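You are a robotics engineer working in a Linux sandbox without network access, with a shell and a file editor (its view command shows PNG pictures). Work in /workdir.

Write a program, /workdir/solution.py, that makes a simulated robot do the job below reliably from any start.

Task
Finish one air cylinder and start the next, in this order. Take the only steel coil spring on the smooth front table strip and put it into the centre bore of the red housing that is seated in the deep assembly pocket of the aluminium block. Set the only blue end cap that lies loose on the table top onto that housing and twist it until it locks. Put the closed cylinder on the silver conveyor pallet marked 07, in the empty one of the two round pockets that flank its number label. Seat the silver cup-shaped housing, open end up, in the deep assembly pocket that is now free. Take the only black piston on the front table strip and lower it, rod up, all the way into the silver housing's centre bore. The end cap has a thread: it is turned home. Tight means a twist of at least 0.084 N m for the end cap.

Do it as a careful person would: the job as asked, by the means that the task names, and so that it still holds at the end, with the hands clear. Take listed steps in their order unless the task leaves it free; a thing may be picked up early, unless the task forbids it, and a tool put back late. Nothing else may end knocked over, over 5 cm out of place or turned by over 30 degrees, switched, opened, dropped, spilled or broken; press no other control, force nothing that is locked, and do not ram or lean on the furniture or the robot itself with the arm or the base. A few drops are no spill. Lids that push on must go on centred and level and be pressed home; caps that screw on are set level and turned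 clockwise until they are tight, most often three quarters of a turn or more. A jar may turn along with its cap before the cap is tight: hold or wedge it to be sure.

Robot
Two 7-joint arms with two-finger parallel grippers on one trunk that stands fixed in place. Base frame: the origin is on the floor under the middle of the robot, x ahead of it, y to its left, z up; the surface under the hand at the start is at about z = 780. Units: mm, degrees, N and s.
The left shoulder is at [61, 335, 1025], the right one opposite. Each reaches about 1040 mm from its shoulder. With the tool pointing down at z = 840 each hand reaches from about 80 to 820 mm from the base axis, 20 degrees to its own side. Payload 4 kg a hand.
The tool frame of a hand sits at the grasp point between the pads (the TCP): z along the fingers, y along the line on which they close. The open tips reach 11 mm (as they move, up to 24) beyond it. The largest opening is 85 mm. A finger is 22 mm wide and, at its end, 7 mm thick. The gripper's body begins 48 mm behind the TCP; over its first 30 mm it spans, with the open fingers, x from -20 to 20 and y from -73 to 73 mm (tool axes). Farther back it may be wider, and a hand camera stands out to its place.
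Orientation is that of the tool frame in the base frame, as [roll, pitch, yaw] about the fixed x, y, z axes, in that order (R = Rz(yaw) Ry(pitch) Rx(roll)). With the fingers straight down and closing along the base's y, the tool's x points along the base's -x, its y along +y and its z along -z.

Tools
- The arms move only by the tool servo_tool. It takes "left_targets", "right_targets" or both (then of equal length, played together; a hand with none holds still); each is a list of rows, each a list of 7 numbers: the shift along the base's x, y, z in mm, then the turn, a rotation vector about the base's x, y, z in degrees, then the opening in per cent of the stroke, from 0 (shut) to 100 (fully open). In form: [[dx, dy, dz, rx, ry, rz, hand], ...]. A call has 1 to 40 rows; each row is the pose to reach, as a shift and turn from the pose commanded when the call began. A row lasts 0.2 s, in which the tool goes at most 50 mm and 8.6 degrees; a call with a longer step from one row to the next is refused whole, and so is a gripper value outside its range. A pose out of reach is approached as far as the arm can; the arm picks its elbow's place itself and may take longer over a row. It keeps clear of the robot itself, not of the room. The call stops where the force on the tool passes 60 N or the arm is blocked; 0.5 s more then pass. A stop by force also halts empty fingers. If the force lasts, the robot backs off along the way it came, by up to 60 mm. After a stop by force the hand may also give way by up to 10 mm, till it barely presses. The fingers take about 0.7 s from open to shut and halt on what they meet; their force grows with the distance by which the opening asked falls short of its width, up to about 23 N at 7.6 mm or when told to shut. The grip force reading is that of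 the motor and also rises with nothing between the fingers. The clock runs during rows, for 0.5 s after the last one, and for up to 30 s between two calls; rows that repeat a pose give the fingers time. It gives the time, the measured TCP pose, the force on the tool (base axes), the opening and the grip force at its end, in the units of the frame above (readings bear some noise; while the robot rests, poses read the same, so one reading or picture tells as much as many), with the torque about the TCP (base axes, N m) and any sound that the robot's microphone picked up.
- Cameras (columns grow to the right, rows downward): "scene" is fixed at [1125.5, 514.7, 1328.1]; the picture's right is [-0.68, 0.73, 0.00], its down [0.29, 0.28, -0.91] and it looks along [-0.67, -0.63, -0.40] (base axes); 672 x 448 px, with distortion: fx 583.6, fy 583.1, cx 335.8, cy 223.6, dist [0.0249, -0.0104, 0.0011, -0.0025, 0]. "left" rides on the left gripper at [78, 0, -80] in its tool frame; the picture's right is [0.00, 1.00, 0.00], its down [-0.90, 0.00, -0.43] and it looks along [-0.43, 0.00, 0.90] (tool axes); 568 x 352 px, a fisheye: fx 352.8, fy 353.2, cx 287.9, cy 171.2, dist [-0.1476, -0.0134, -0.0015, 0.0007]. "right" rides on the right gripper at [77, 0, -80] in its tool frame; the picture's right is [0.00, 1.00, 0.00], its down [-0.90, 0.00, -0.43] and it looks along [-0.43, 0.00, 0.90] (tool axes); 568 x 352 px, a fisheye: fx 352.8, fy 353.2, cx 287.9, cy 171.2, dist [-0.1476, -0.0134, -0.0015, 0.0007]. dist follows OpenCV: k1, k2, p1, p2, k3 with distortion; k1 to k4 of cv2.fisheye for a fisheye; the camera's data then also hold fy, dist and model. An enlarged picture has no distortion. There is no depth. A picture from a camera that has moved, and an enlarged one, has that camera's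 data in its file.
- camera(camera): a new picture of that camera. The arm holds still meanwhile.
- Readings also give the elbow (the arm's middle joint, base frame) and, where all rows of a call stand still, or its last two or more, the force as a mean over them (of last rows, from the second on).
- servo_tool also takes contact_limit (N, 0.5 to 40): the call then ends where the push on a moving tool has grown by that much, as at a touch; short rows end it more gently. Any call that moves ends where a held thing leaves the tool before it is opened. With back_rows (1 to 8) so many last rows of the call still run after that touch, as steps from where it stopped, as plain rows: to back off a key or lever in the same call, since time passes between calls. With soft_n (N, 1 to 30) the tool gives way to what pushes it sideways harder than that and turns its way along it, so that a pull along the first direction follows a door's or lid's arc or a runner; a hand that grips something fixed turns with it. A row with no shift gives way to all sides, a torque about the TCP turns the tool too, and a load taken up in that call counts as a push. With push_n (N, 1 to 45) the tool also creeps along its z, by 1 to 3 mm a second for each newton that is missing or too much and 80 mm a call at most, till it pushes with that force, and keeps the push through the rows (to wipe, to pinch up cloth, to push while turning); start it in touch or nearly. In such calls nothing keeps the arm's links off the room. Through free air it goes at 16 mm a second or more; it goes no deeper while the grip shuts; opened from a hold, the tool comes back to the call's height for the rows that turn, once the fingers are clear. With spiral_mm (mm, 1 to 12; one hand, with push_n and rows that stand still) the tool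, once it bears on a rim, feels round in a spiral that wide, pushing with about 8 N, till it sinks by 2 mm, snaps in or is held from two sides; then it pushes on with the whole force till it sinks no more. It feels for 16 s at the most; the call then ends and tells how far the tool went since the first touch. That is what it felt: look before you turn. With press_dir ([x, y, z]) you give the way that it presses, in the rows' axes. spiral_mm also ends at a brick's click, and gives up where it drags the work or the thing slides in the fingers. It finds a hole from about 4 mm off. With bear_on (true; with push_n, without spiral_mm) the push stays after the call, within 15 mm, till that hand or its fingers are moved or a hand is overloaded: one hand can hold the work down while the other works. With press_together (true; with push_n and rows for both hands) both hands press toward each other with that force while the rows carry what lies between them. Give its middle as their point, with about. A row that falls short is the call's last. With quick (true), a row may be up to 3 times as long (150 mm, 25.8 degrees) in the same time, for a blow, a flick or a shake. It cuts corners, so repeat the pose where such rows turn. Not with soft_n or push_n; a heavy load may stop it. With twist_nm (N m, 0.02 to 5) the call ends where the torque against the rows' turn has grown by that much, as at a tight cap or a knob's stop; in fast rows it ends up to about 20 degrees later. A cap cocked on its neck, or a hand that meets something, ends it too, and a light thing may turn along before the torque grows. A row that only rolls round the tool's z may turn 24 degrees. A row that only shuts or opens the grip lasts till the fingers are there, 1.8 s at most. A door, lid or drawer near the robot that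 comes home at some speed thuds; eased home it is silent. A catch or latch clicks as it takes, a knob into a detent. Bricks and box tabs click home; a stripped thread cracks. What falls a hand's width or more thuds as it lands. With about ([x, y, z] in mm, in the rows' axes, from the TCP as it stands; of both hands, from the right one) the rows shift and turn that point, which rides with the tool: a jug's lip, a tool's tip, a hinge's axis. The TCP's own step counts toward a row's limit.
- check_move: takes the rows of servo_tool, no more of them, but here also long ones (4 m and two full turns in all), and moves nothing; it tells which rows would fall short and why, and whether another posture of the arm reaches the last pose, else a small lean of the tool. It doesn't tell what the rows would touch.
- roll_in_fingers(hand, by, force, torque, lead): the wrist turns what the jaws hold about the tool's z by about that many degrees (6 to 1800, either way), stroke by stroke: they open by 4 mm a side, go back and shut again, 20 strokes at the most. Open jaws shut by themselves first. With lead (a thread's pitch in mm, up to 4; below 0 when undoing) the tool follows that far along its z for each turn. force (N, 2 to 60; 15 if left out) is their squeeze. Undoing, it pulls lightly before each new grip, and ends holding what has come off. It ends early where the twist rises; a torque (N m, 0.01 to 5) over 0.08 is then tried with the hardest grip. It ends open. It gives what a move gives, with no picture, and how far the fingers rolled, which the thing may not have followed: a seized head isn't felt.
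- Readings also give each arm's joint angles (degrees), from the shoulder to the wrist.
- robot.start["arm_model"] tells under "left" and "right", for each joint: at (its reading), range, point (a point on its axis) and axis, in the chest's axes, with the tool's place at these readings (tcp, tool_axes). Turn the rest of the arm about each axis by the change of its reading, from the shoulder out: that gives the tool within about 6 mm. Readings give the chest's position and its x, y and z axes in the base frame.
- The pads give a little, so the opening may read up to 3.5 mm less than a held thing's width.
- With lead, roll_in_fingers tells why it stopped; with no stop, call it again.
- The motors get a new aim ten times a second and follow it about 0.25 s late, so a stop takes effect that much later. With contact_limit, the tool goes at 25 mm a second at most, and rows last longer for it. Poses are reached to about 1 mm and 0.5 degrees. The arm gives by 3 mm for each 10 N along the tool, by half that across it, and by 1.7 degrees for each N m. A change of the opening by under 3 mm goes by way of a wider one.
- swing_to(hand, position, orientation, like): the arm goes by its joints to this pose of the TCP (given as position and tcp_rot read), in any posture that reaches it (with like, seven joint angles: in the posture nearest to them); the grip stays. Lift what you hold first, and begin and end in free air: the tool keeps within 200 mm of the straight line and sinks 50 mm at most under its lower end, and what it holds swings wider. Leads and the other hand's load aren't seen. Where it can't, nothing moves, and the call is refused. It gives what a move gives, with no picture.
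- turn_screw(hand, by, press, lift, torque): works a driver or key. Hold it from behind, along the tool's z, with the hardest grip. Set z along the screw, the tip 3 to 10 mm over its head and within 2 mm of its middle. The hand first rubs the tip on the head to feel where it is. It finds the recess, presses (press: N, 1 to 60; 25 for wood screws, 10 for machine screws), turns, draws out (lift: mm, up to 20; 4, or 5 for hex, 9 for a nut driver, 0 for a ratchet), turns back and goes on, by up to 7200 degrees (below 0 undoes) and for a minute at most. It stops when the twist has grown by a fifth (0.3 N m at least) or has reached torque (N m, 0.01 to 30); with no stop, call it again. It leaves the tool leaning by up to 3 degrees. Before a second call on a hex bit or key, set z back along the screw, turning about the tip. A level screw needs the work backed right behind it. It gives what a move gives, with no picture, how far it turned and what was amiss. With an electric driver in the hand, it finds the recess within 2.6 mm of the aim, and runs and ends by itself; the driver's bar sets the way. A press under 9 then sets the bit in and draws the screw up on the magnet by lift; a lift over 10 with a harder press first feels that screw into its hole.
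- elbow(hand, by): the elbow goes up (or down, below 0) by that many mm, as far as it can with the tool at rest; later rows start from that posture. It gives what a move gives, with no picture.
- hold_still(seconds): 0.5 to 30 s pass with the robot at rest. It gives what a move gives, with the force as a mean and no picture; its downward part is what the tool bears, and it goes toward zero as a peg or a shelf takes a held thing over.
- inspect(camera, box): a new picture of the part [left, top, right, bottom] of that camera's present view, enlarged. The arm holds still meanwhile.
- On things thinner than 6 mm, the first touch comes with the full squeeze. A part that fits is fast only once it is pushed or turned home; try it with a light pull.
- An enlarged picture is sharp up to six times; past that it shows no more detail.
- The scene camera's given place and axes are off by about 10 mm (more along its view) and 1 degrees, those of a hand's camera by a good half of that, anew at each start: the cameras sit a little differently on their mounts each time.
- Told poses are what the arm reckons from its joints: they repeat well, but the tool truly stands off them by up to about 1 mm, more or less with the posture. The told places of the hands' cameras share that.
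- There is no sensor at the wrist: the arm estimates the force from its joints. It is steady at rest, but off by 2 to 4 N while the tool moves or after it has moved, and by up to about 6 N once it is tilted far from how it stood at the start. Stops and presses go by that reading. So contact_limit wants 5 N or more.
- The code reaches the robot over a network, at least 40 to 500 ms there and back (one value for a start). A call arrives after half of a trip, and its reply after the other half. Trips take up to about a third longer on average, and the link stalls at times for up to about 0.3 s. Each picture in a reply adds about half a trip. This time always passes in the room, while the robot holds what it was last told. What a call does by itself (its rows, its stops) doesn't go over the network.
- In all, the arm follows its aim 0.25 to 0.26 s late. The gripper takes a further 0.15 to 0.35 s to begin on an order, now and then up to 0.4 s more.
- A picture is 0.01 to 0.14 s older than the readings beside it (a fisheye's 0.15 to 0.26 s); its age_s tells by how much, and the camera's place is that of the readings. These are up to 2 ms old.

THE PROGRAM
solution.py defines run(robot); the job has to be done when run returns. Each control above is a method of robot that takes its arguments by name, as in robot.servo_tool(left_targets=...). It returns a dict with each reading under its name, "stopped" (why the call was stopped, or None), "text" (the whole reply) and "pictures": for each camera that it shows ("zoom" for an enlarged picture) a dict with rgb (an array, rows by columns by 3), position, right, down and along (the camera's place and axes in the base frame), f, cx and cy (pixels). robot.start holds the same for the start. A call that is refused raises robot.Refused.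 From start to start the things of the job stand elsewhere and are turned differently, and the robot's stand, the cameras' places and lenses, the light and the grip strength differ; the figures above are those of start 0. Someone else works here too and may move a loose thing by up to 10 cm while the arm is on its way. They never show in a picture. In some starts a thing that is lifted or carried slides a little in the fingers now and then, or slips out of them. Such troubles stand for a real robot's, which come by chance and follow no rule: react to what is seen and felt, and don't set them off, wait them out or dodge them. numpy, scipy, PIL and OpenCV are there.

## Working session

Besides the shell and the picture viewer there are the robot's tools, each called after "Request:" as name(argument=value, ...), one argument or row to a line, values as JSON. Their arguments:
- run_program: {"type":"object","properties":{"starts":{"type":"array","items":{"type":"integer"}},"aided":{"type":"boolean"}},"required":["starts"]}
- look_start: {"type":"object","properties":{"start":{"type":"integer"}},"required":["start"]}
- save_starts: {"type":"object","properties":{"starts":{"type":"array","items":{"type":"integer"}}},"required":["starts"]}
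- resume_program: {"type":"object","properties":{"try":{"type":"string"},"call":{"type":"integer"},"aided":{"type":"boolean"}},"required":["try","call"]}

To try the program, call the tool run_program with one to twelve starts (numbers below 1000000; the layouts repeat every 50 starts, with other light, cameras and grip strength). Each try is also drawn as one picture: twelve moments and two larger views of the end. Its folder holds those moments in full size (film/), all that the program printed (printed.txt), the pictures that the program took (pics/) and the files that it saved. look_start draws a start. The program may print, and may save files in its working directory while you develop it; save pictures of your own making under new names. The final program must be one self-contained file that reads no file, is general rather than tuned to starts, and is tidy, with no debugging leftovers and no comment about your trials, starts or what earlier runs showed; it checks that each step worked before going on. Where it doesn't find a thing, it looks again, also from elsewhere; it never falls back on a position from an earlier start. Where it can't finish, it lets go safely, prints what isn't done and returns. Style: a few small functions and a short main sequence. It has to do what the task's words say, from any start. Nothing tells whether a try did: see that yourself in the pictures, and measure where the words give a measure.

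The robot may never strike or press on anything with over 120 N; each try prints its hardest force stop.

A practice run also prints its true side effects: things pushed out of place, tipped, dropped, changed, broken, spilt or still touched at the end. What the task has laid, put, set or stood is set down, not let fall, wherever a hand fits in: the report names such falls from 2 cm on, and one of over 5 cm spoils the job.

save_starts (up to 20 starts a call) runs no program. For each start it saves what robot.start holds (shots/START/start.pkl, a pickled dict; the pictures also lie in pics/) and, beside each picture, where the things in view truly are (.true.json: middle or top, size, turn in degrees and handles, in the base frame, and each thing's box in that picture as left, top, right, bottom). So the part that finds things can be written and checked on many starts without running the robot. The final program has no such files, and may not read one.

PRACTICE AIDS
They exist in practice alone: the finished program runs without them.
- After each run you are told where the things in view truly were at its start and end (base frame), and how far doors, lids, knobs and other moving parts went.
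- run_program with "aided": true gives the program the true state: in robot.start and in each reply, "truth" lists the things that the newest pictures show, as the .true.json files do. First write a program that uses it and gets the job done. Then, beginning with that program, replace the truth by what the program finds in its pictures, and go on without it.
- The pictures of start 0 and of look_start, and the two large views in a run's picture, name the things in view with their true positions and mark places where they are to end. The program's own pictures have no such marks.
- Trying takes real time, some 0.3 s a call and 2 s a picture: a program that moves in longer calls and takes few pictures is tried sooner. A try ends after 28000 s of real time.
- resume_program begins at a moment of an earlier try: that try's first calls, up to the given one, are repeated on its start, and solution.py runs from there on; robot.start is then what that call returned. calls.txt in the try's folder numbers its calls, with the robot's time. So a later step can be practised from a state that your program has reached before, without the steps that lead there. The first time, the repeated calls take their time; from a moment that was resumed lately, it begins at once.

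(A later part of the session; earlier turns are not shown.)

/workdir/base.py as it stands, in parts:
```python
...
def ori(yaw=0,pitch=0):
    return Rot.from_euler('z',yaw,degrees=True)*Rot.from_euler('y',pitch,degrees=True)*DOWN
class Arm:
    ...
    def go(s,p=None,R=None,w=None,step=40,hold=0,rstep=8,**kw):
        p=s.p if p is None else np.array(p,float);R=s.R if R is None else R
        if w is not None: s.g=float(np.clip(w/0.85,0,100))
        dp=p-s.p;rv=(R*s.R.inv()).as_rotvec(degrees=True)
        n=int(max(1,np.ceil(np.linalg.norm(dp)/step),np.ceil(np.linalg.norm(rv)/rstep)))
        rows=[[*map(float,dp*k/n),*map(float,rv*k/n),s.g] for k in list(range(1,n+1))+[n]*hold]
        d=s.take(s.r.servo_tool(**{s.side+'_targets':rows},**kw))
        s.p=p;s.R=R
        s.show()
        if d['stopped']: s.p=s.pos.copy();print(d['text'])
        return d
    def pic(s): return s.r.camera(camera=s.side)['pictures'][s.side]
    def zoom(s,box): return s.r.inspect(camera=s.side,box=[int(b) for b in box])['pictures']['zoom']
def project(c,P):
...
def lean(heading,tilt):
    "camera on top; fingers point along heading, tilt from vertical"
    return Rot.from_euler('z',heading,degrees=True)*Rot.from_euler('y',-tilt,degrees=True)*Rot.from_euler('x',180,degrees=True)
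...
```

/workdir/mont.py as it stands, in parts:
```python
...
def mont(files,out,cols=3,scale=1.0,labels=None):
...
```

View /workdir/v/a.png

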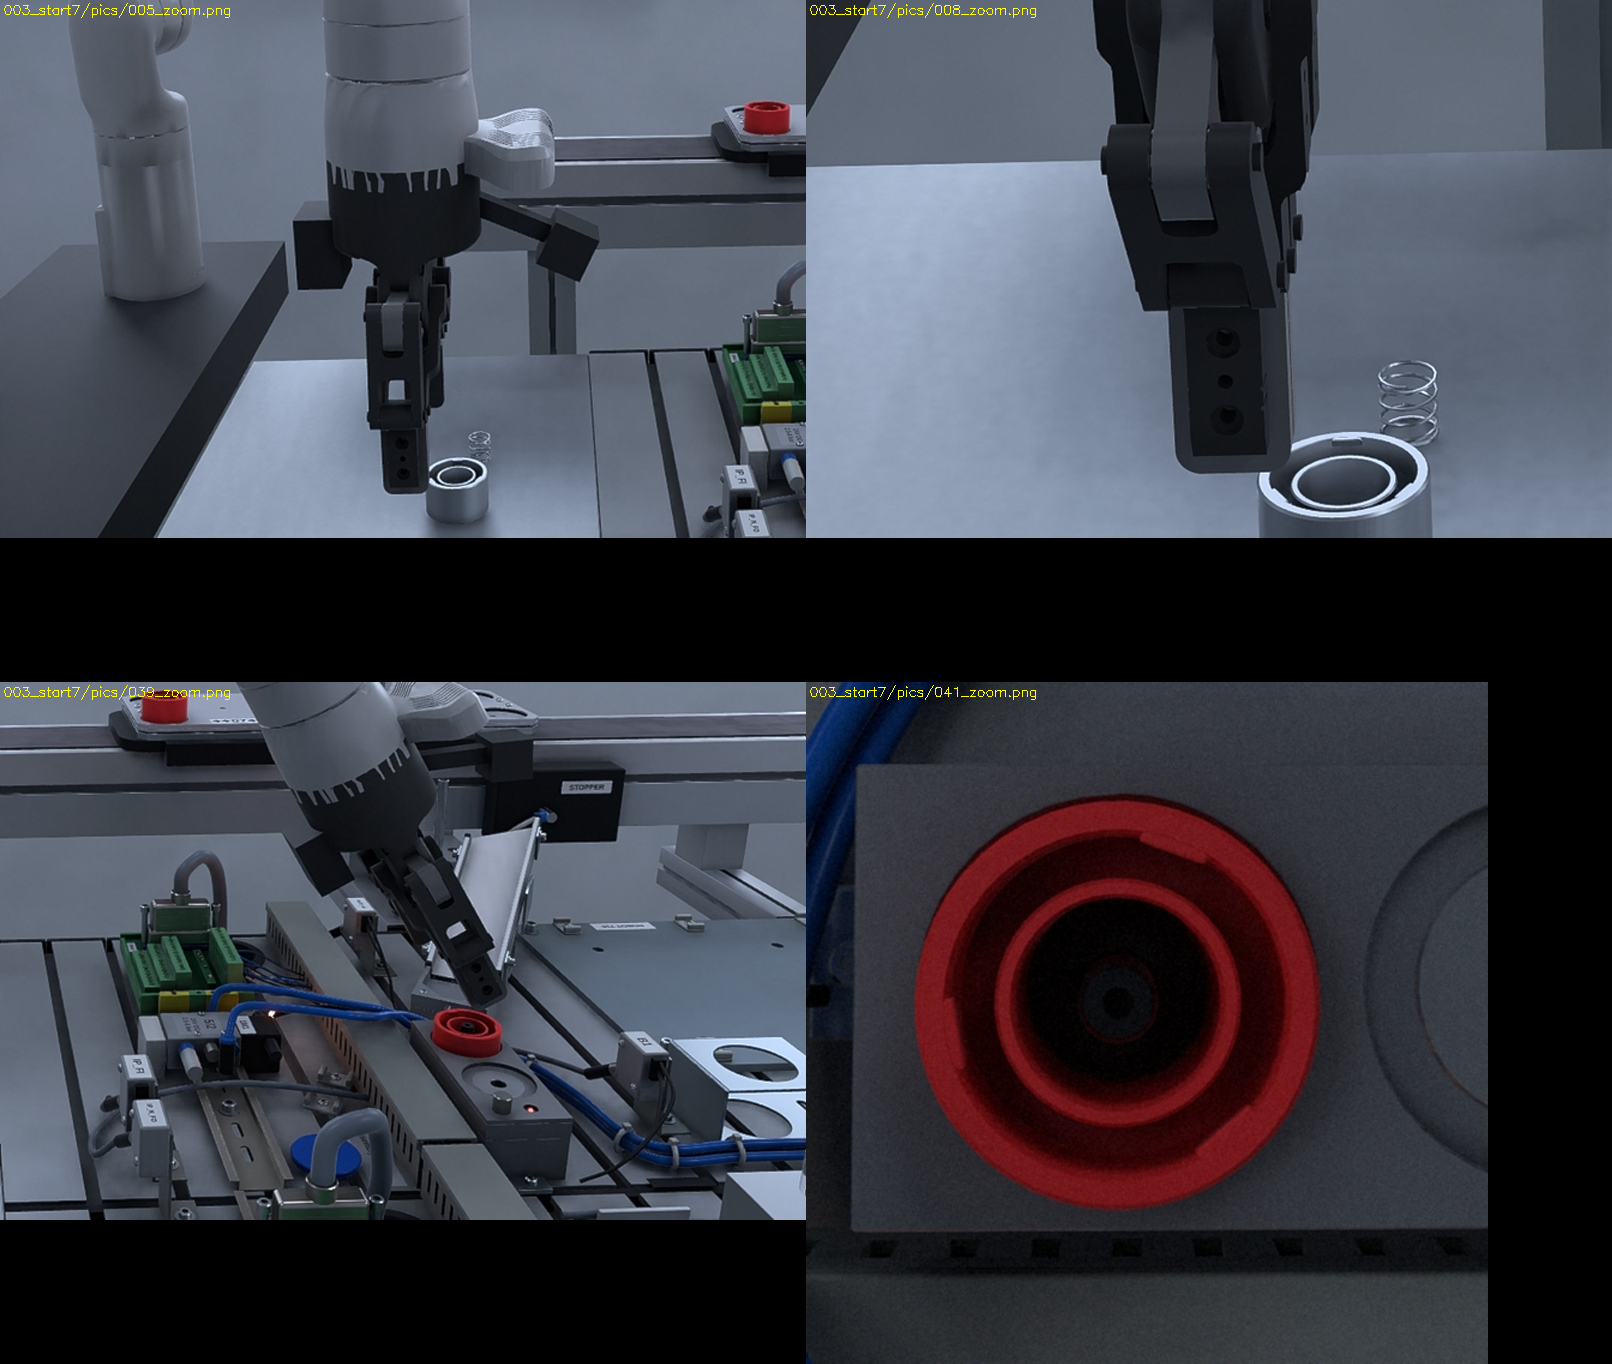

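View /workdir/v/b.png

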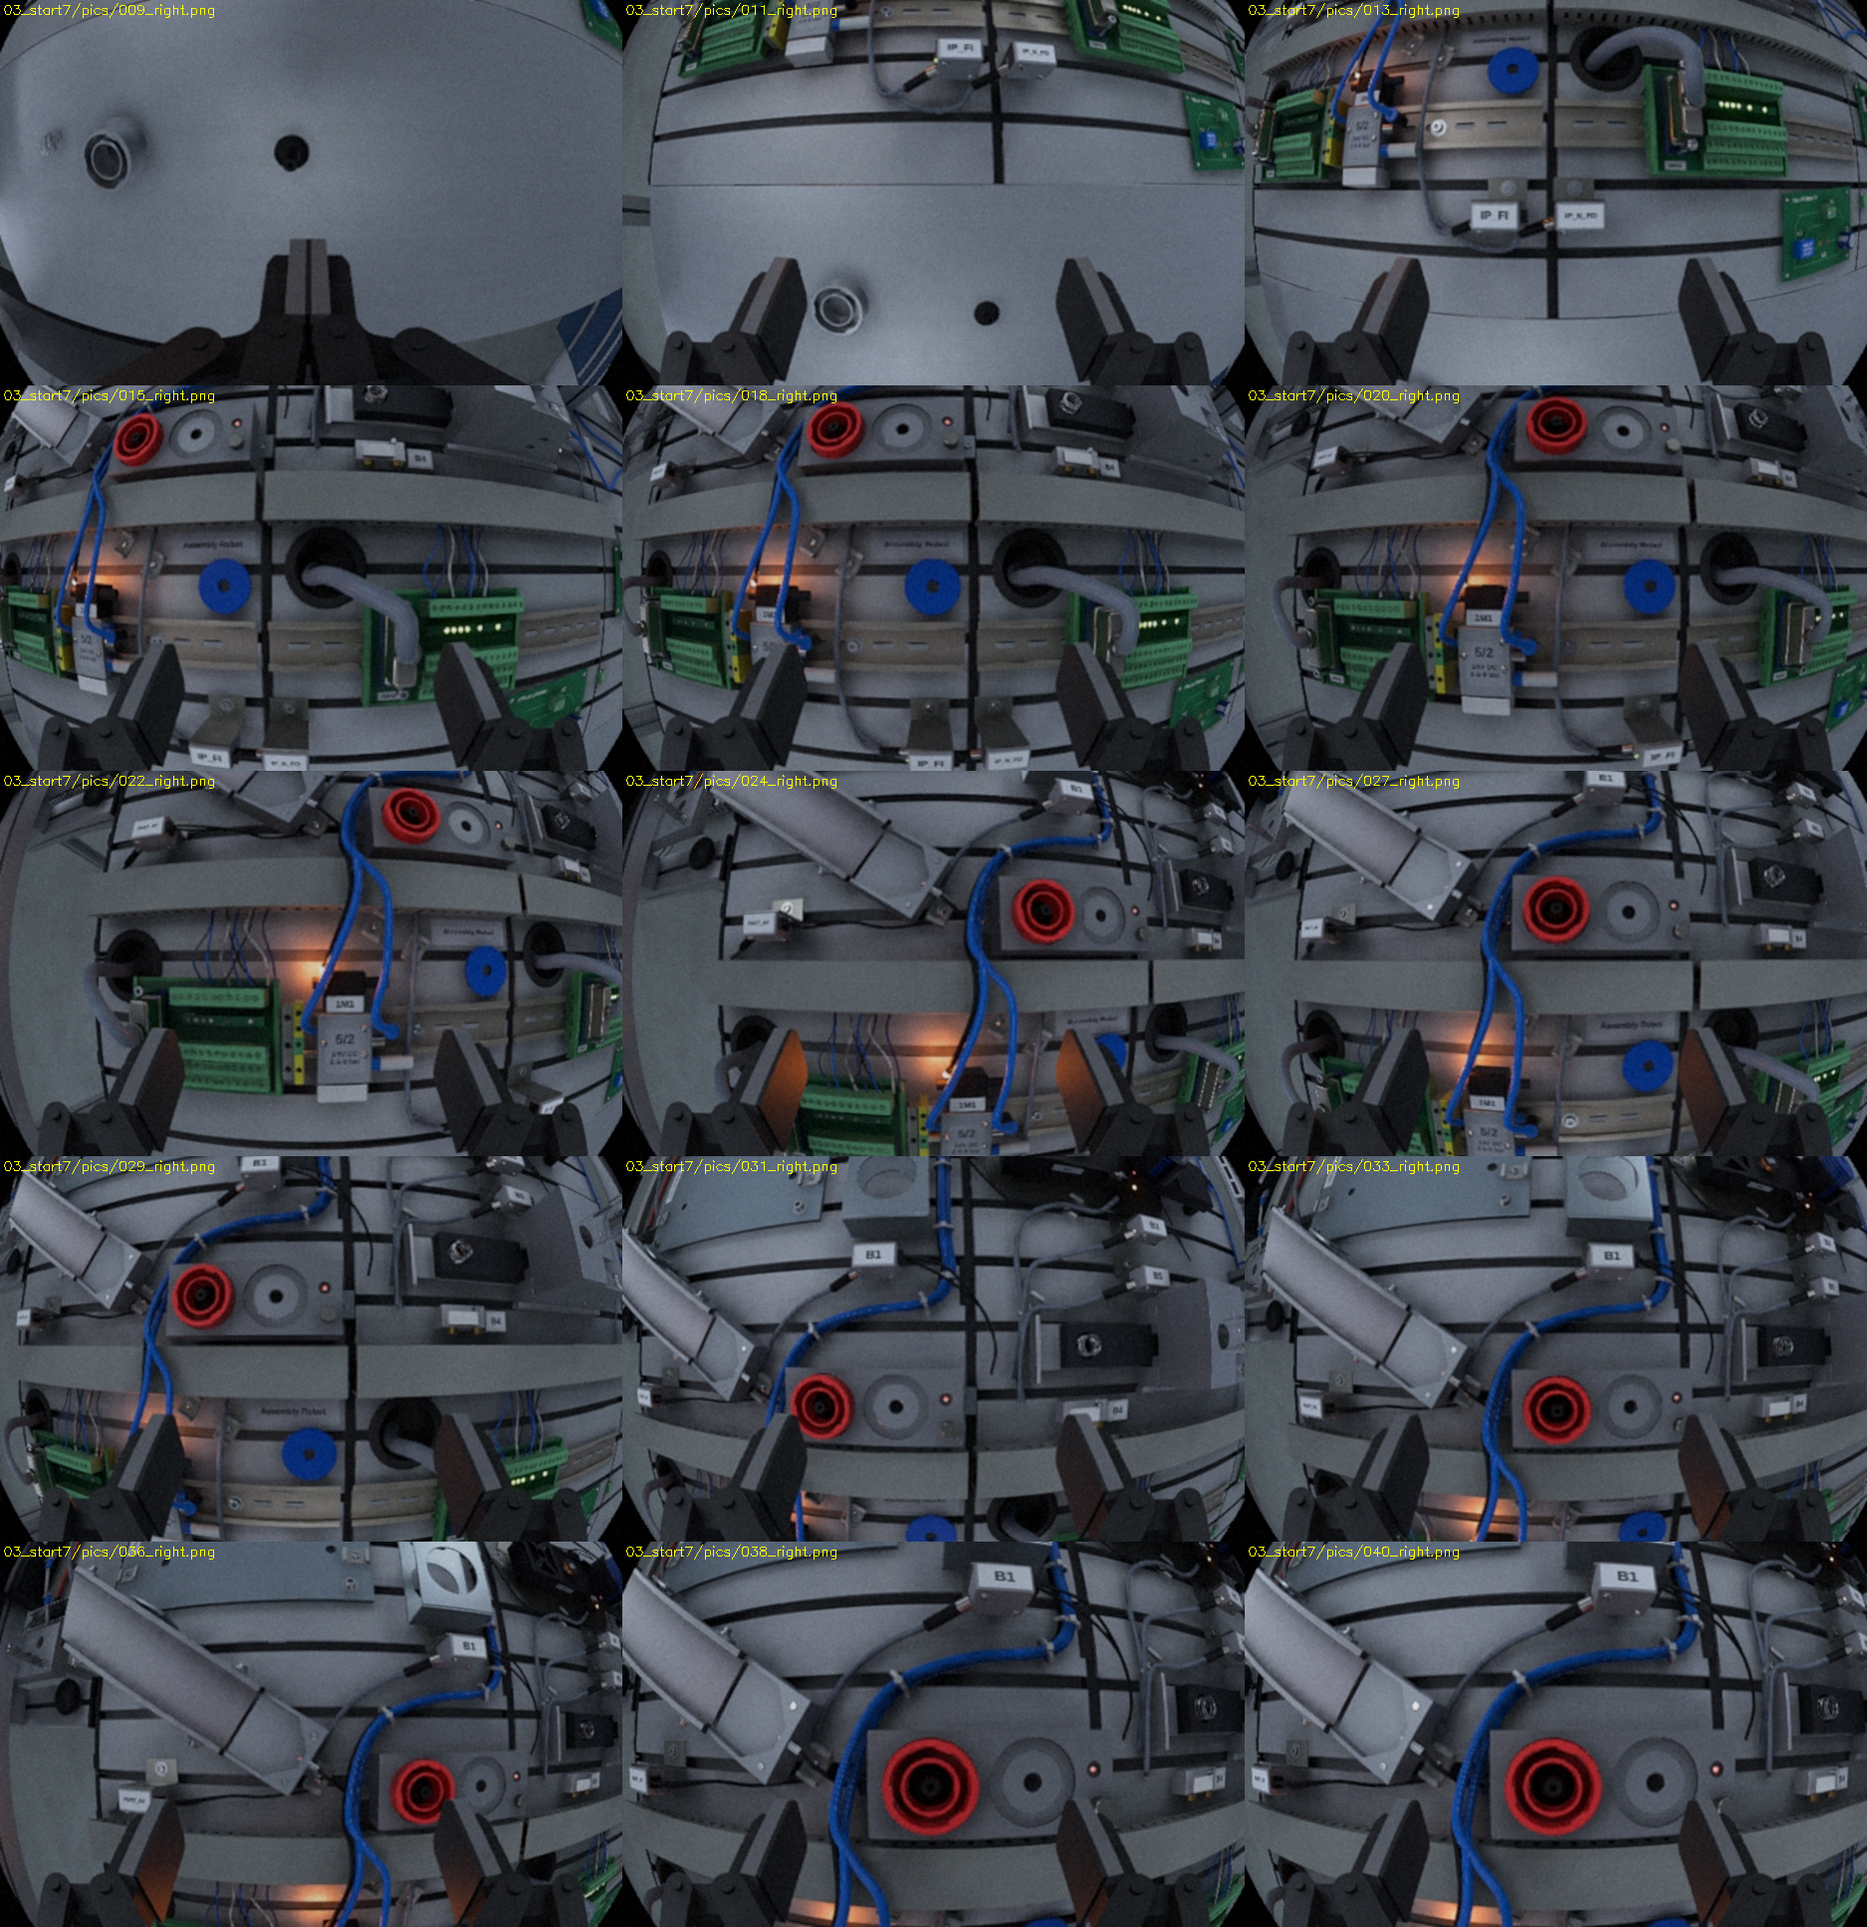

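```bash
cd /workdir; cat > ex3.py <<'E'
def run(robot):
    R=Arm(robot,'right');L=Arm(robot,'left')
    T={t['name']:np.array(t.get('centre',t.get('top'))) for t in robot.start['truth']}
    B=T['deep assembly pocket'];C=B+[-107,-68,-19];H=B+[0,0,25]
    D=[]
    def rec(tag,c): D.append((tag,c,R.pos,R.rot.as_matrix(),R.width))
    L.go([350,300,1200])
    R.go([400,-250,1050],ori(-90))
    R.go([B[0]-450,B[1]-200,900],ori(-180))
    for w in [0,40]:
        R.go(w=w,hold=4);rec('fing',R.zoom([215,180,355,290]))
    R.go([450,-250,950],lean(0,30),w=85)
    for h,t,d,off in [(0,25,250,0),(-45,30,180,0),(-45,45,250,40),(10,55,200,0),(60,45,250,-40),(60,25,180,0),(10,12,170,30),(10,30,300,-60)]:
        Q=lean(h,t);ax=Q.apply([-.43,0,.903]);M=(C+H)/2*[1,1,0]+[-30,0,790]
        p=M-ax*d-Q.apply([77,0,-80])+[0,off,0];p[2]=max(p[2],920)
        R.go(p,Q,hold=2);c=R.pic();rec('full',c)
        if np.linalg.norm(R.pos-R.p)>3: R.p=R.pos.copy()
        for tag,P in (('cap',C),('red',H)):
            u=project(c,P);hh=55;u=np.clip(u,[hh,hh],[568-hh,352-hh]);rec(tag,R.zoom([u[0]-hh,u[1]-hh,u[0]+hh,u[1]+hh]))
    pickle.dump((B,D),open('d.pkl','wb'))
E
sed -i 's/^        s.show()$/        s.show() if VERB else None/; s/^SC=\[\]/SC=[];VERB=0/' base.py
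cat base.py ex3.py > solution.py; python3 -c "
import pickle
for s in range(6):
    d=pickle.load(open(f'shots/{s}/start.pkl','rb'))
    for c in ['scene','right','left']:
        p=d['pictures'][c];print(s,c,p['f'],p['fy'],p['cx'],p['cy'],p['dist'])
"
```

```text
0 scene 583.6 583.1 335.8 223.6 [ 0.0249 -0.0104  0.0011 -0.0025  0.    ]
0 right 352.8 353.2 287.9 171.2 [-0.1476 -0.0134 -0.0015  0.0007]
0 left 352.8 353.2 287.9 171.2 [-0.1476 -0.0134 -0.0015  0.0007]
1 scene 478.3 477.9 335.8 223.6 [ 0.0249 -0.0104  0.0011 -0.0025  0.    ]
1 right 352.8 353.2 287.9 171.2 [-0.1476 -0.0134 -0.0015  0.0007]
1 left 352.8 353.2 287.9 171.2 [-0.1476 -0.0134 -0.0015  0.0007]
2 scene 592.7 592.2 335.8 223.6 [ 0.0249 -0.0104  0.0011 -0.0025  0.    ]
2 right 352.8 353.2 287.9 171.2 [-0.1476 -0.0134 -0.0015  0.0007]
2 left 352.8 353.2 287.9 171.2 [-0.1476 -0.0134 -0.0015  0.0007]
3 scene 551.9 551.4 335.8 223.6 [ 0.0249 -0.0104  0.0011 -0.0025  0.    ]
3 right 352.8 353.2 287.9 171.2 [-0.1476 -0.0134 -0.0015  0.0007]
3 left 352.8 353.2 287.9 171.2 [-0.1476 -0.0134 -0.0015  0.0007]
4 scene 525.3 524.9 335.8 223.6 [ 0.0249 -0.0104  0.0011 -0.0025  0.    ]
4 right 352.8 353.2 287.9 171.2 [-0.1476 -0.0134 -0.0015  0.0007]
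4 left 352.8 353.2 287.9 171.2 [-0.1476 -0.0134 -0.0015  0.0007]
5 scene 524.1 523.7 335.8 223.6 [ 0.0249 -0.0104  0.0011 -0.0025  0.    ]
5 right 352.8 353.2 287.9 171.2 [-0.1476 -0.0134 -0.0015  0.0007]
5 left 352.8 353.2 287.9 171.2 [-0.1476 -0.0134 -0.0015  0.0007]
```

Request:
run_program(
  starts=[0,7,15,4],
  aided=true,
)

```text
start 0: the program ran to its end; ended at 37 s after 40 calls; force stops 0; side effects: none; picture: runs/004_start0/film.png
truly, at the start (base frame, mm): coil spring middle [420.0, -65.0, 788.0], turned -90.0 degrees; housing in block top [794.0, -152.0, 810.0], turned -90.0 degrees; cylinder housing middle [794.0, -152.0, 819.0], turned -40.0 degrees; rear right pocket of pallet seven top [782.0, 213.0, 936.0], turned -90.0 degrees; cylinder housing middle [420.0, -165.0, 792.0], turned -90.0 degrees; deep assembly pocket top [794.0, -152.0, 807.0], turned -90.0 degrees; piston middle [414.0, -230.0, 790.0], turned -129.0 degrees; housing silver top [420.0, -165.0, 783.0], turned 159.0 degrees; cylinder housing middle [663.0, 213.0, 948.0], turned -35.0 degrees; conveyor pallet middle [715.0, 246.0, 922.0], turned -90.0 degrees
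truly, at the end (base frame, mm): coil spring middle [420.0, -65.0, 788.0], turned -90.0 degrees; housing in block top [794.0, -152.0, 810.0], turned -90.0 degrees; cylinder housing middle [794.0, -152.0, 819.0], turned -40.0 degrees; rear right pocket of pallet seven top [782.0, 213.0, 936.0], turned -90.0 degrees; cylinder housing middle [420.0, -165.0, 792.0], turned -90.0 degrees; deep assembly pocket top [794.0, -152.0, 807.0], turned -90.0 degrees; piston middle [414.0, -230.0, 790.0], turned -129.0 degrees; housing silver top [420.0, -165.0, 783.0], turned 159.0 degrees; end cap middle [687.0, -220.0, 784.0], turned -90.0 degrees; piston middle [795.0, -152.0, 820.0], turned -90.0 degrees; duct cover middle [747.0, -424.0, 809.0], turned -90.0 degrees; coil spring middle [834.0, -332.0, 806.0], turned -90.0 degrees; duct cover middle [747.0, -74.0, 809.0], turned -90.0 degrees; spring slide middle [834.0, -374.0, 796.0], slid to 0.0 (shut 0.0, open 80.0); relay middle [542.0, -473.0, 791.0], turned -87.0 degrees; three-pole terminal block middle [574.0, -512.0, 791.0], turned -87.0 degrees
truly, parts that move: spring slide slides from 0 (shut) to 80 (open) mm: 0 at the start, 0 to 0 on the way, 0 at the end; plate clamp knob turns from 0 (shut) to 360 (open) degrees: 0 at the start, 0 to 0 on the way, 0 at the end; conveyor clamp knob turns from 0 (shut) to 360 (open) degrees: 0 at the start, 0 to 0 on the way, 0 at the end

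start 7: the program ran to its end; ended at 36 s after 40 calls; force stops 0; side effects: none; picture: runs/004_start7/film.png
truly, at the start (base frame, mm): coil spring middle [420.0, -120.0, 788.0], turned -90.0 degrees; housing in block top [794.0, -202.0, 810.0], turned -90.0 degrees; cylinder housing middle [794.0, -202.0, 819.0], turned -40.0 degrees; rear right pocket of pallet seven top [782.0, 163.0, 936.0], turned -90.0 degrees; cylinder housing middle [409.0, -183.0, 792.0], turned -49.0 degrees; deep assembly pocket top [794.0, -202.0, 807.0], turned -90.0 degrees; piston middle [403.0, -291.0, 790.0], turned -66.0 degrees; housing silver top [409.0, -183.0, 783.0], turned -160.0 degrees; cylinder housing middle [663.0, 163.0, 948.0], turned -35.0 degrees; conveyor pallet middle [715.0, 196.0, 922.0], turned -90.0 degrees
truly, at the end (base frame, mm): coil spring middle [420.0, -120.0, 788.0], turned -90.0 degrees; housing in block top [794.0, -202.0, 810.0], turned -90.0 degrees; cylinder housing middle [794.0, -202.0, 819.0], turned -40.0 degrees; rear right pocket of pallet seven top [782.0, 163.0, 936.0], turned -90.0 degrees; cylinder housing middle [409.0, -183.0, 792.0], turned -49.0 degrees; deep assembly pocket top [794.0, -202.0, 807.0], turned -90.0 degrees; piston middle [403.0, -291.0, 790.0], turned -66.0 degrees; housing silver top [409.0, -183.0, 783.0], turned -160.0 degrees; end cap middle [687.0, -270.0, 784.0], turned -90.0 degrees; piston middle [794.0, -202.0, 820.0], turned -90.0 degrees; duct cover middle [747.0, -475.0, 809.0], turned -90.0 degrees; coil spring middle [834.0, -382.0, 806.0], turned -90.0 degrees; duct cover middle [747.0, -124.0, 809.0], turned -90.0 degrees; spring slide middle [834.0, -425.0, 796.0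], slid to 0.0 (shut 0.0, open 80.0); relay middle [542.0, -523.0, 791.0], turned -87.0 degrees; three-pole terminal block middle [574.0, -562.0, 791.0], turned -87.0 degrees
truly, parts that move: spring slide slides from 0 (shut) to 80 (open) mm: 0 at the start, 0 to 0 on the way, 0 at the end; plate clamp knob turns from 0 (shut) to 360 (open) degrees: 0 at the start, 0 to 0 on the way, 0 at the end; conveyor clamp knob turns from 0 (shut) to 360 (open) degrees: 0 at the start, 0 to 0 on the way, 0 at the end

start 15: the program ran to its end; ended at 46 s after 40 calls; force stops 0; side effects: none; picture: runs/004_start15/film.png
truly, at the start (base frame, mm): coil spring middle [458.0, -3.0, 788.0], turned -55.0 degrees; housing in block top [844.0, -102.0, 810.0], turned -90.0 degrees; cylinder housing middle [844.0, -102.0, 819.0], turned -40.0 degrees; rear right pocket of pallet seven top [832.0, 263.0, 936.0], turned -90.0 degrees; cylinder housing middle [456.0, -101.0, 792.0], turned 94.0 degrees; deep assembly pocket top [844.0, -102.0, 807.0], turned -90.0 degrees; piston middle [455.0, -154.0, 790.0], turned 107.0 degrees; housing silver top [456.0, -101.0, 783.0], turned -17.0 degrees
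truly, at the end (base frame, mm): coil spring middle [458.0, -3.0, 788.0], turned -55.0 degrees; housing in block top [844.0, -102.0, 810.0], turned -90.0 degrees; cylinder housing middle [844.0, -102.0, 819.0], turned -40.0 degrees; rear right pocket of pallet seven top [832.0, 263.0, 936.0], turned -90.0 degrees; cylinder housing middle [456.0, -101.0, 792.0], turned 94.0 degrees; deep assembly pocket top [844.0, -102.0, 807.0], turned -90.0 degrees; piston middle [455.0, -154.0, 790.0], turned 107.0 degrees; housing silver top [456.0, -101.0, 783.0], turned -17.0 degrees; end cap middle [737.0, -170.0, 784.0], turned -90.0 degrees; piston middle [844.0, -102.0, 820.0], turned -90.0 degrees; duct cover middle [797.0, -375.0, 809.0], turned -90.0 degrees; coil spring middle [884.0, -282.0, 806.0], turned -90.0 degrees; duct cover middle [797.0, -24.0, 809.0], turned -90.0 degrees; spring slide middle [884.0, -325.0, 796.0], slid to 0.0 (shut 0.0, open 80.0); relay middle [592.0, -423.0, 791.0], turned -87.0 degrees; three-pole terminal block middle [624.0, -462.0, 791.0], turned -87.0 degrees
truly, parts that move: spring slide slides from 0 (shut) to 80 (open) mm: 0 at the start, 0 to 0 on the way, 0 at the end; plate clamp knob turns from 0 (shut) to 360 (open) degrees: 0 at the start, 0 to 0 on the way, 0 at the end; conveyor clamp knob turns from 0 (shut) to 360 (open) degrees: 0 at the start, 0 to 0 on the way, 0 at the end

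start 4: the program ran to its end; ended at 35 s after 40 calls; force stops 0; side effects: none; picture: runs/004_start4/film.png
truly, at the start (base frame, mm): coil spring middle [420.0, 13.0, 788.0], turned -90.0 degrees; housing in block top [794.0, -102.0, 810.0], turned -90.0 degrees; cylinder housing middle [794.0, -102.0, 819.0], turned -40.0 degrees; rear right pocket of pallet seven top [782.0, 263.0, 936.0], turned -90.0 degrees; cylinder housing middle [435.0, -112.0, 792.0], turned 157.0 degrees; deep assembly pocket top [794.0, -102.0, 807.0], turned -90.0 degrees; piston middle [420.0, -187.0, 790.0], turned -90.0 degrees; housing silver top [435.0, -112.0, 783.0], turned 46.0 degrees; cylinder housing middle [663.0, 263.0, 948.0], turned -35.0 degrees
truly, at the end (base frame, mm): coil spring middle [420.0, 13.0, 788.0], turned -90.0 degrees; housing in block top [794.0, -102.0, 810.0], turned -90.0 degrees; cylinder housing middle [794.0, -102.0, 819.0], turned -40.0 degrees; rear right pocket of pallet seven top [782.0, 263.0, 936.0], turned -90.0 degrees; cylinder housing middle [435.0, -112.0, 792.0], turned 157.0 degrees; deep assembly pocket top [794.0, -102.0, 807.0], turned -90.0 degrees; piston middle [420.0, -187.0, 790.0], turned -90.0 degrees; housing silver top [435.0, -112.0, 783.0], turned 46.0 degrees; end cap middle [687.0, -170.0, 784.0], turned -90.0 degrees; piston middle [794.0, -102.0, 820.0], turned -90.0 degrees; duct cover middle [747.0, -375.0, 809.0], turned -90.0 degrees; coil spring middle [834.0, -282.0, 806.0], turned -90.0 degrees; duct cover middle [747.0, -24.0, 809.0], turned -90.0 degrees; spring slide middle [834.0, -325.0, 796.0], slid to 0.0 (shut 0.0, open 80.0); relay middle [542.0, -423.0, 791.0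], turned -87.0 degrees; three-pole terminal block middle [574.0, -462.0, 791.0], turned -87.0 degrees
truly, parts that move: spring slide slides from 0 (shut) to 80 (open) mm: 0 at the start, 0 to 0 on the way, 0 at the end; plate clamp knob turns from 0 (shut) to 360 (open) degrees: 0 at the start, 0 to 0 on the way, 0 at the end; conveyor clamp knob turns from 0 (shut) to 360 (open) degrees: 0 at the start, 0 to 0 on the way, 0 at the end
```

```bash
cd /workdir; cat > cal.py <<'E'
from base import *
import itertools,time
from scipy.optimize import least_squares
def rays(c,uv,fs=1):
    uv=np.asarray(uv,float);a=(uv[...,0]-c['cx'])/c['f']/fs;b=(uv[...,1]-c['cy'])/c.get('fy',c['f'])/fs
    if c.get('model')=='fisheye':
        td=np.hypot(a,b)+1e-12;T=np.linspace(0,1.3,1000);k=c['dist']
        t=np.interp(td,T*(1+k[0]*T**2+k[1]*T**4+k[2]*T**6+k[3]*T**8),T)
        return np.stack([a/td*np.sin(t),b/td*np.sin(t),np.cos(t)],-1)
    v=np.stack([a,b,np.ones_like(a)],-1);return v/np.linalg.norm(v,axis=-1,keepdims=True)
def frame(c,x):
    A=np.stack([c['right'],c['down'],c['along']],1)
    return c['position']+A@x[:3],A@Rot.from_rotvec(x[3:6],degrees=True).as_matrix()
def fix(c,x):
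    p,A=frame(c,x);return dict(c,position=p,right=A[:,0],down=A[:,1],along=A[:,2])
def feats(c):
    g=cv2.cvtColor(c['rgb'],cv2.COLOR_RGB2GRAY);g=cv2.normalize(g,None,0,255,cv2.NORM_MINMAX)
    m=np.zeros_like(g);m[5:-5,40:-40]=1;m[205:,:190]=0;m[205:,385:]=0
    k,d=cv2.SIFT_create(contrastThreshold=0.015,enable_precise_upscale=True).detectAndCompute(g,m)
    return np.array([p.pt for p in k]),d
def epi(ca,cb,ua,ub,x):
    fs=1+x[6]/100 if len(x)>6 else 1
    pa,A=frame(ca,x);pb,Bm=frame(cb,x);ra=rays(ca,ua,fs)@A.T;rb=rays(cb,ub,fs)@Bm.T
    n=np.cross(ra,rb);nn=(n*n).sum(1);t=pb-pa
    sa=(np.cross(t,rb)*n).sum(1)/nn;sb=(np.cross(t,ra)*n).sum(1)/nn
    return n@t/np.sqrt(nn)/np.hypot(sa,sb)*353,pa+ra*sa[:,None]
def calib(cs,nx=6,verb=True):
    F=[feats(c) for c in cs];M=[]
    for i,j in itertools.combinations(range(len(cs)),2):
        m=[a for a,b in cv2.BFMatcher().knnMatch(F[i][1],F[j][1],k=2) if a.distance<0.75*b.distance]
        ua=F[i][0][[a.queryIdx for a in m]];ub=F[j][0][[a.trainIdx for a in m]]
        e,P=epi(cs[i],cs[j],ua,ub,np.zeros(6));ok=(abs(e)<20)&(abs(P[:,2]-810)<90)
        M.append((cs[i],cs[j],ua[ok],ub[ok]))
    f=lambda x:np.concatenate([epi(*m,x)[0] for m in M])
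    x=np.zeros(nx)
    for sc in (3,0.3): r=least_squares(f,x,loss='cauchy',f_scale=sc);x=r.x
    e=f(x);P=np.concatenate([epi(*m,x)[1] for m in M])[abs(e)<0.5]
    if verb: print('n',len(e),(abs(e)<0.5).sum(),'med',np.median(abs(e)).round(2),x.round(2),'table',np.median(P[abs(P[:,2]-780)<2.5,2]).round(2))
    return x,P
def bilin(im,uv):
    return cv2.remap(im,uv[...,0].astype('f4'),uv[...,1].astype('f4'),cv2.INTER_LINEAR)
if __name__=='__main__':
  ims=[]
  for s in [0,7,15,4]:
    B,D=pickle.load(open(f'runs/004_start{s}/d.pkl','rb'))
    cs=[d[1] for d in D if d[0]=='full'];t=time.time()
    print(s);x,P=calib(cs);print(time.time()-t);calib(cs,7);calib(cs[::2]);calib(cs[1::2])
    np.save(f'runs/004_start{s}/x.npy',x)
    for d in D:
        if d[0]=='fing':
            c=fix(d[1],x);print('cam in tool',((c['position']-d[2])@d[3]).round(1),(c['along']@d[3]).round(4),(c['right']@d[3]).round(4))
            yy,zz_=np.meshgrid(np.arange(-30,30,.1),np.arange(30,-5,-.1));Pt=np.stack([11+0*yy,yy,zz_],-1)@d[3].T+d[2]
            im=bilin(c['rgb'],project(c,Pt))[...,::-1].copy();im=cv2.normalize(im,None,0,255,cv2.NORM_MINMAX)
            for k in range(0,600,50): im[::4,k]=(0,255,0)
            for k in range(0,350,50): im[k,::4]=(0,255,0)
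            ims.append(im)
  from mont import mont
  mont(ims,'v/a.png',2,1)
E
python3 cal.py
```

```text
0
n 1243 596 med 0.53 [-2.98  8.27 -0.1  -0.22 -0.32  0.14] table 779.77
1.6972732543945312
n 1243 600 med 0.53 [-2.78  8.43 -0.92 -0.19 -0.36  0.13  0.3 ] table 779.81
n 201 92 med 0.63 [-2.65  5.83  1.96 -0.71 -0.25 -0.55] table 779.43
n 254 127 med 0.5 [-2.76  8.7   1.28 -0.13 -0.37  0.14] table 779.37
cam in tool [ 70.1  -2.3 -83.7] [-0.4334 -0.0065  0.9012] [-0.0041  1.      0.0052]
cam in tool [ 70.1  -2.3 -83.7] [-0.4334 -0.0065  0.9012] [-0.0041  1.      0.0052]
7
n 1817 702 med 0.74 [-0.61 -0.25 -0.72 -0.32  0.91  0.28] table 780.38
2.388284921646118
n 1817 690 med 0.74 [-0.61 -0.22 -1.52 -0.31  0.91  0.3   0.27] table 780.42
n 260 105 med 0.77 [ 0.96 -1.31  0.71 -0.49  0.63  0.49] table 780.22
n 484 211 med 0.6 [0.13 2.28 1.31 0.28 0.71 0.01] table 779.76
cam in tool [ 76.7  -1.1 -80.8] [-0.4334  0.0154  0.901 ] [ 0.0025  0.9999 -0.0158]
cam in tool [ 76.7  -1.1 -80.8] [-0.4334  0.0154  0.901 ] [ 0.0025  0.9999 -0.0158]
15
n 1452 680 med 0.55 [-3.66  3.59 13.19  0.29 -0.06  0.19] table 780.01
1.6721270084381104
n 1452 681 med 0.55 [-3.67  3.57 13.29  0.29 -0.06  0.19 -0.04] table 780.0
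n 216 89 med 0.76 [-3.27  1.73 12.41 -0.2   0.   -0.48] table 779.44
n 432 244 med 0.39 [-3.75  4.17 13.45  0.45 -0.05 -0.1 ] table 780.33
cam in tool [ 68.6  -2.5 -70.2] [-0.4259 -0.0012  0.9047] [-1.6e-03  1.0e+00  5.0e-04]
cam in tool [ 68.6  -2.5 -70.2] [-0.4259 -0.0012  0.9048] [-1.6e-03  1.0e+00  5.0e-04]
4
n 1608 779 med 0.53 [ 4.38  0.36 -2.44 -0.08  0.37  0.33] table 780.31
1.575096845626831
n 1608 780 med 0.53 [ 4.39  0.37 -2.51 -0.08  0.37  0.33  0.02] table 780.31
n 203 85 med 0.63 [ 4.26  0.2  -4.76 -0.23  0.44  0.3 ] table 779.77
n 445 247 med 0.43 [ 4.51  0.97 -1.52  0.07  0.32  0.15] table 780.72
cam in tool [ 77.    5.  -82.7] [-0.4309  0.0052  0.9023] [-0.0033  1.     -0.0072]
cam in tool [ 77.    5.  -82.7] [-0.4309  0.0052  0.9023] [-0.0032  1.     -0.0072]
```

View /workdir/v/a.png

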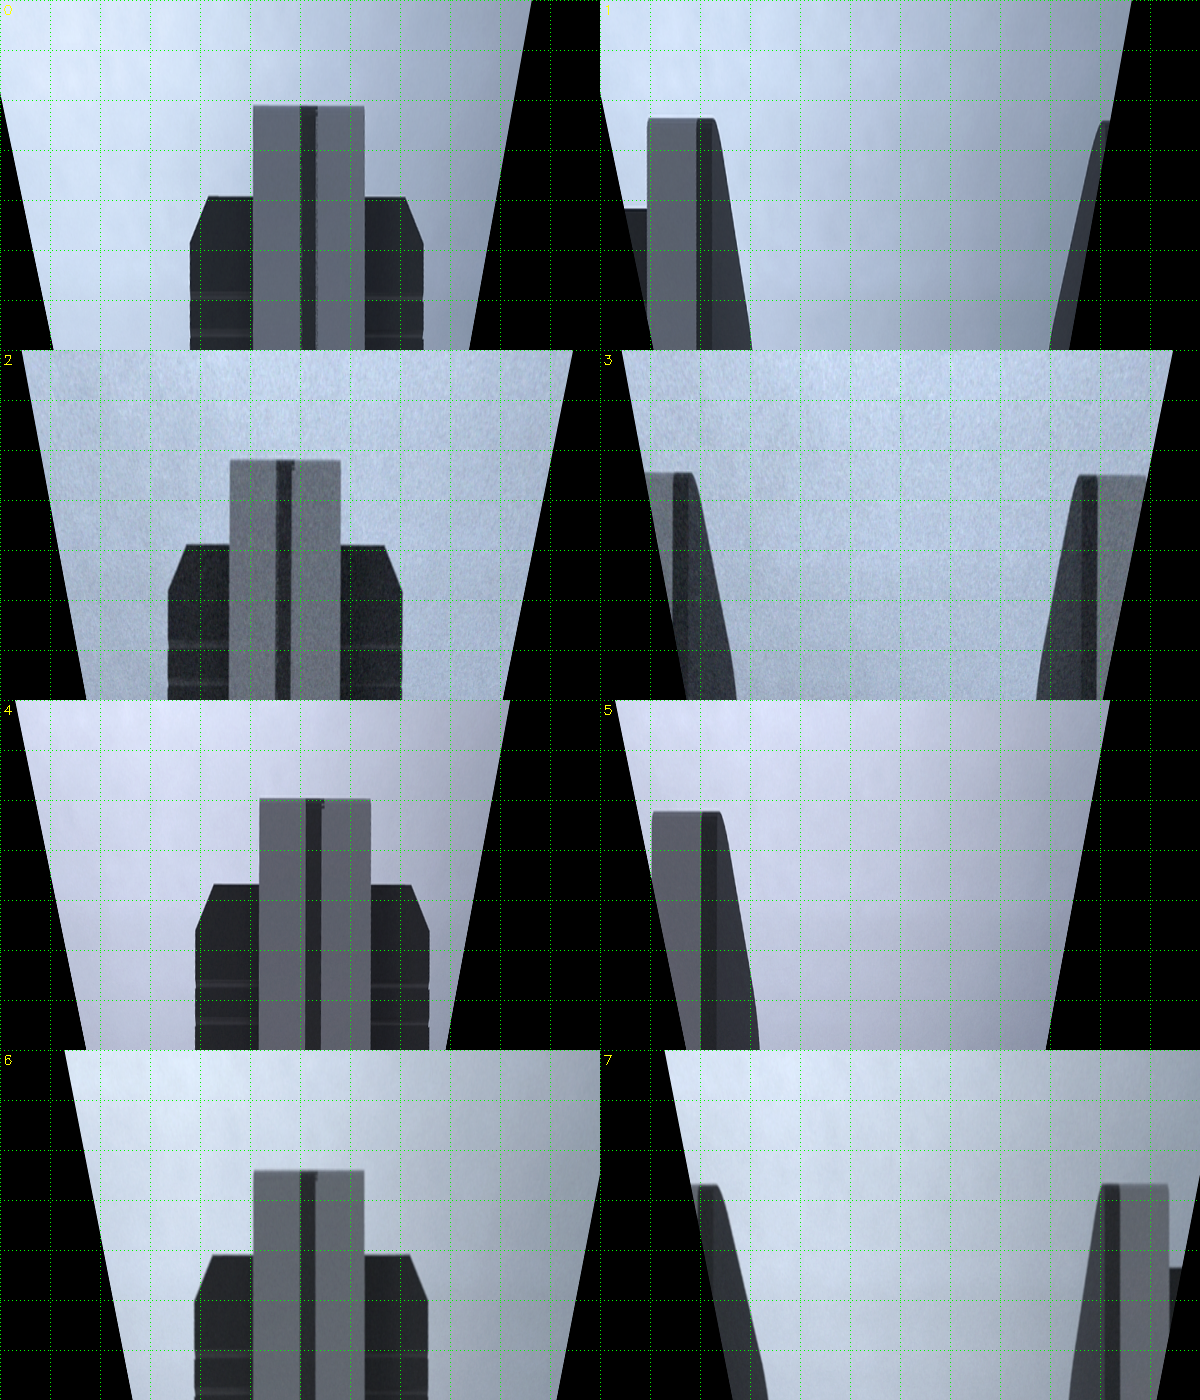

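```bash
cd /workdir; cat > hm.py <<'E'
from cal import *
import json,glob
def load(f):
    c=json.load(open(f.replace('.png','.json')));c={k:(np.array(v) if isinstance(v,list) else v) for k,v in c.items()};c['rgb']=cv2.imread(f)[...,::-1].copy();return c
if __name__=='__main__':
    x=np.load('runs/004_start7/x.npy')
    cs=[fix(load(f),x) for f in sorted(glob.glob('runs/003_start7/pics/*_right.png'))[2:14]]
    Y,X=np.meshgrid(np.arange(20,-520,-1.),np.arange(930,530,-1.))
    best=np.full(X.shape,1e9);H=np.zeros(X.shape);I=np.zeros(X.shape+(3,))
    m=np.zeros((352,568),'f4');m[2:-2,30:-30]=1;m[230:,:175]=0;m[230:,390:]=0
    for z in np.arange(778,900,2.):
        P=np.stack([X,Y,X*0+z],-1);V=[];W=[]
        for c in cs:
            u=project(c,P);V.append(bilin(c['rgb'].astype('f4'),u));d=P-c['position'];W.append(bilin(m,u)*(np.hypot(d[...,0],d[...,1])<-0.75*d[...,2]))
        V=np.array(V);W=np.array(W)[...,None];G=np.array([v-cv2.GaussianBlur(v,(0,0),6) for v in V]);n=W.sum(0)+1e-6
        mu=(G*W).sum(0)/n;var=(((G-mu)**2*W).sum(0)/np.maximum(n-1,.01)).sum(-1);var[n[...,0]<1.9]=1e4
        cost=cv2.GaussianBlur(var,(0,0),2.5)/(cv2.GaussianBlur((mu**2).sum(-1),(0,0),2.5)+60);k=cost<best;best[k]=cost[k];H[k]=z;I[k]=((V*W).sum(0)/n)[k]
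    H=cv2.medianBlur(H.astype('f4'),5);np.savez('hm.npz',H=H,X=X-794,Y=Y+202)
    a=cv2.resize(np.clip(I[...,::-1]*1.7,0,255).astype('u1'),None,fx=3,fy=3,interpolation=cv2.INTER_CUBIC)
    for i in range(5,400,12):
        for j in range(5,540,12):
            if H[i,j]>792 and best[i,j]<0.45: cv2.putText(a,str(int(H[i,j]-780)),(j*3-8,i*3+4),0,0.4,(0,255,255),1)
    for i in range(36,400,50): cv2.putText(a,str(int(X[i,0]-794)),(0,i*3+4),0,0.6,(0,0,255),2)
    for j in range(22,540,50): cv2.putText(a,str(int(Y[0,j]+202)),(j*3-10,16),0,0.6,(0,0,255),2)
    cv2.imwrite('v/a.png',a)
E
python3 hm.py
```

```text
(no output)
```

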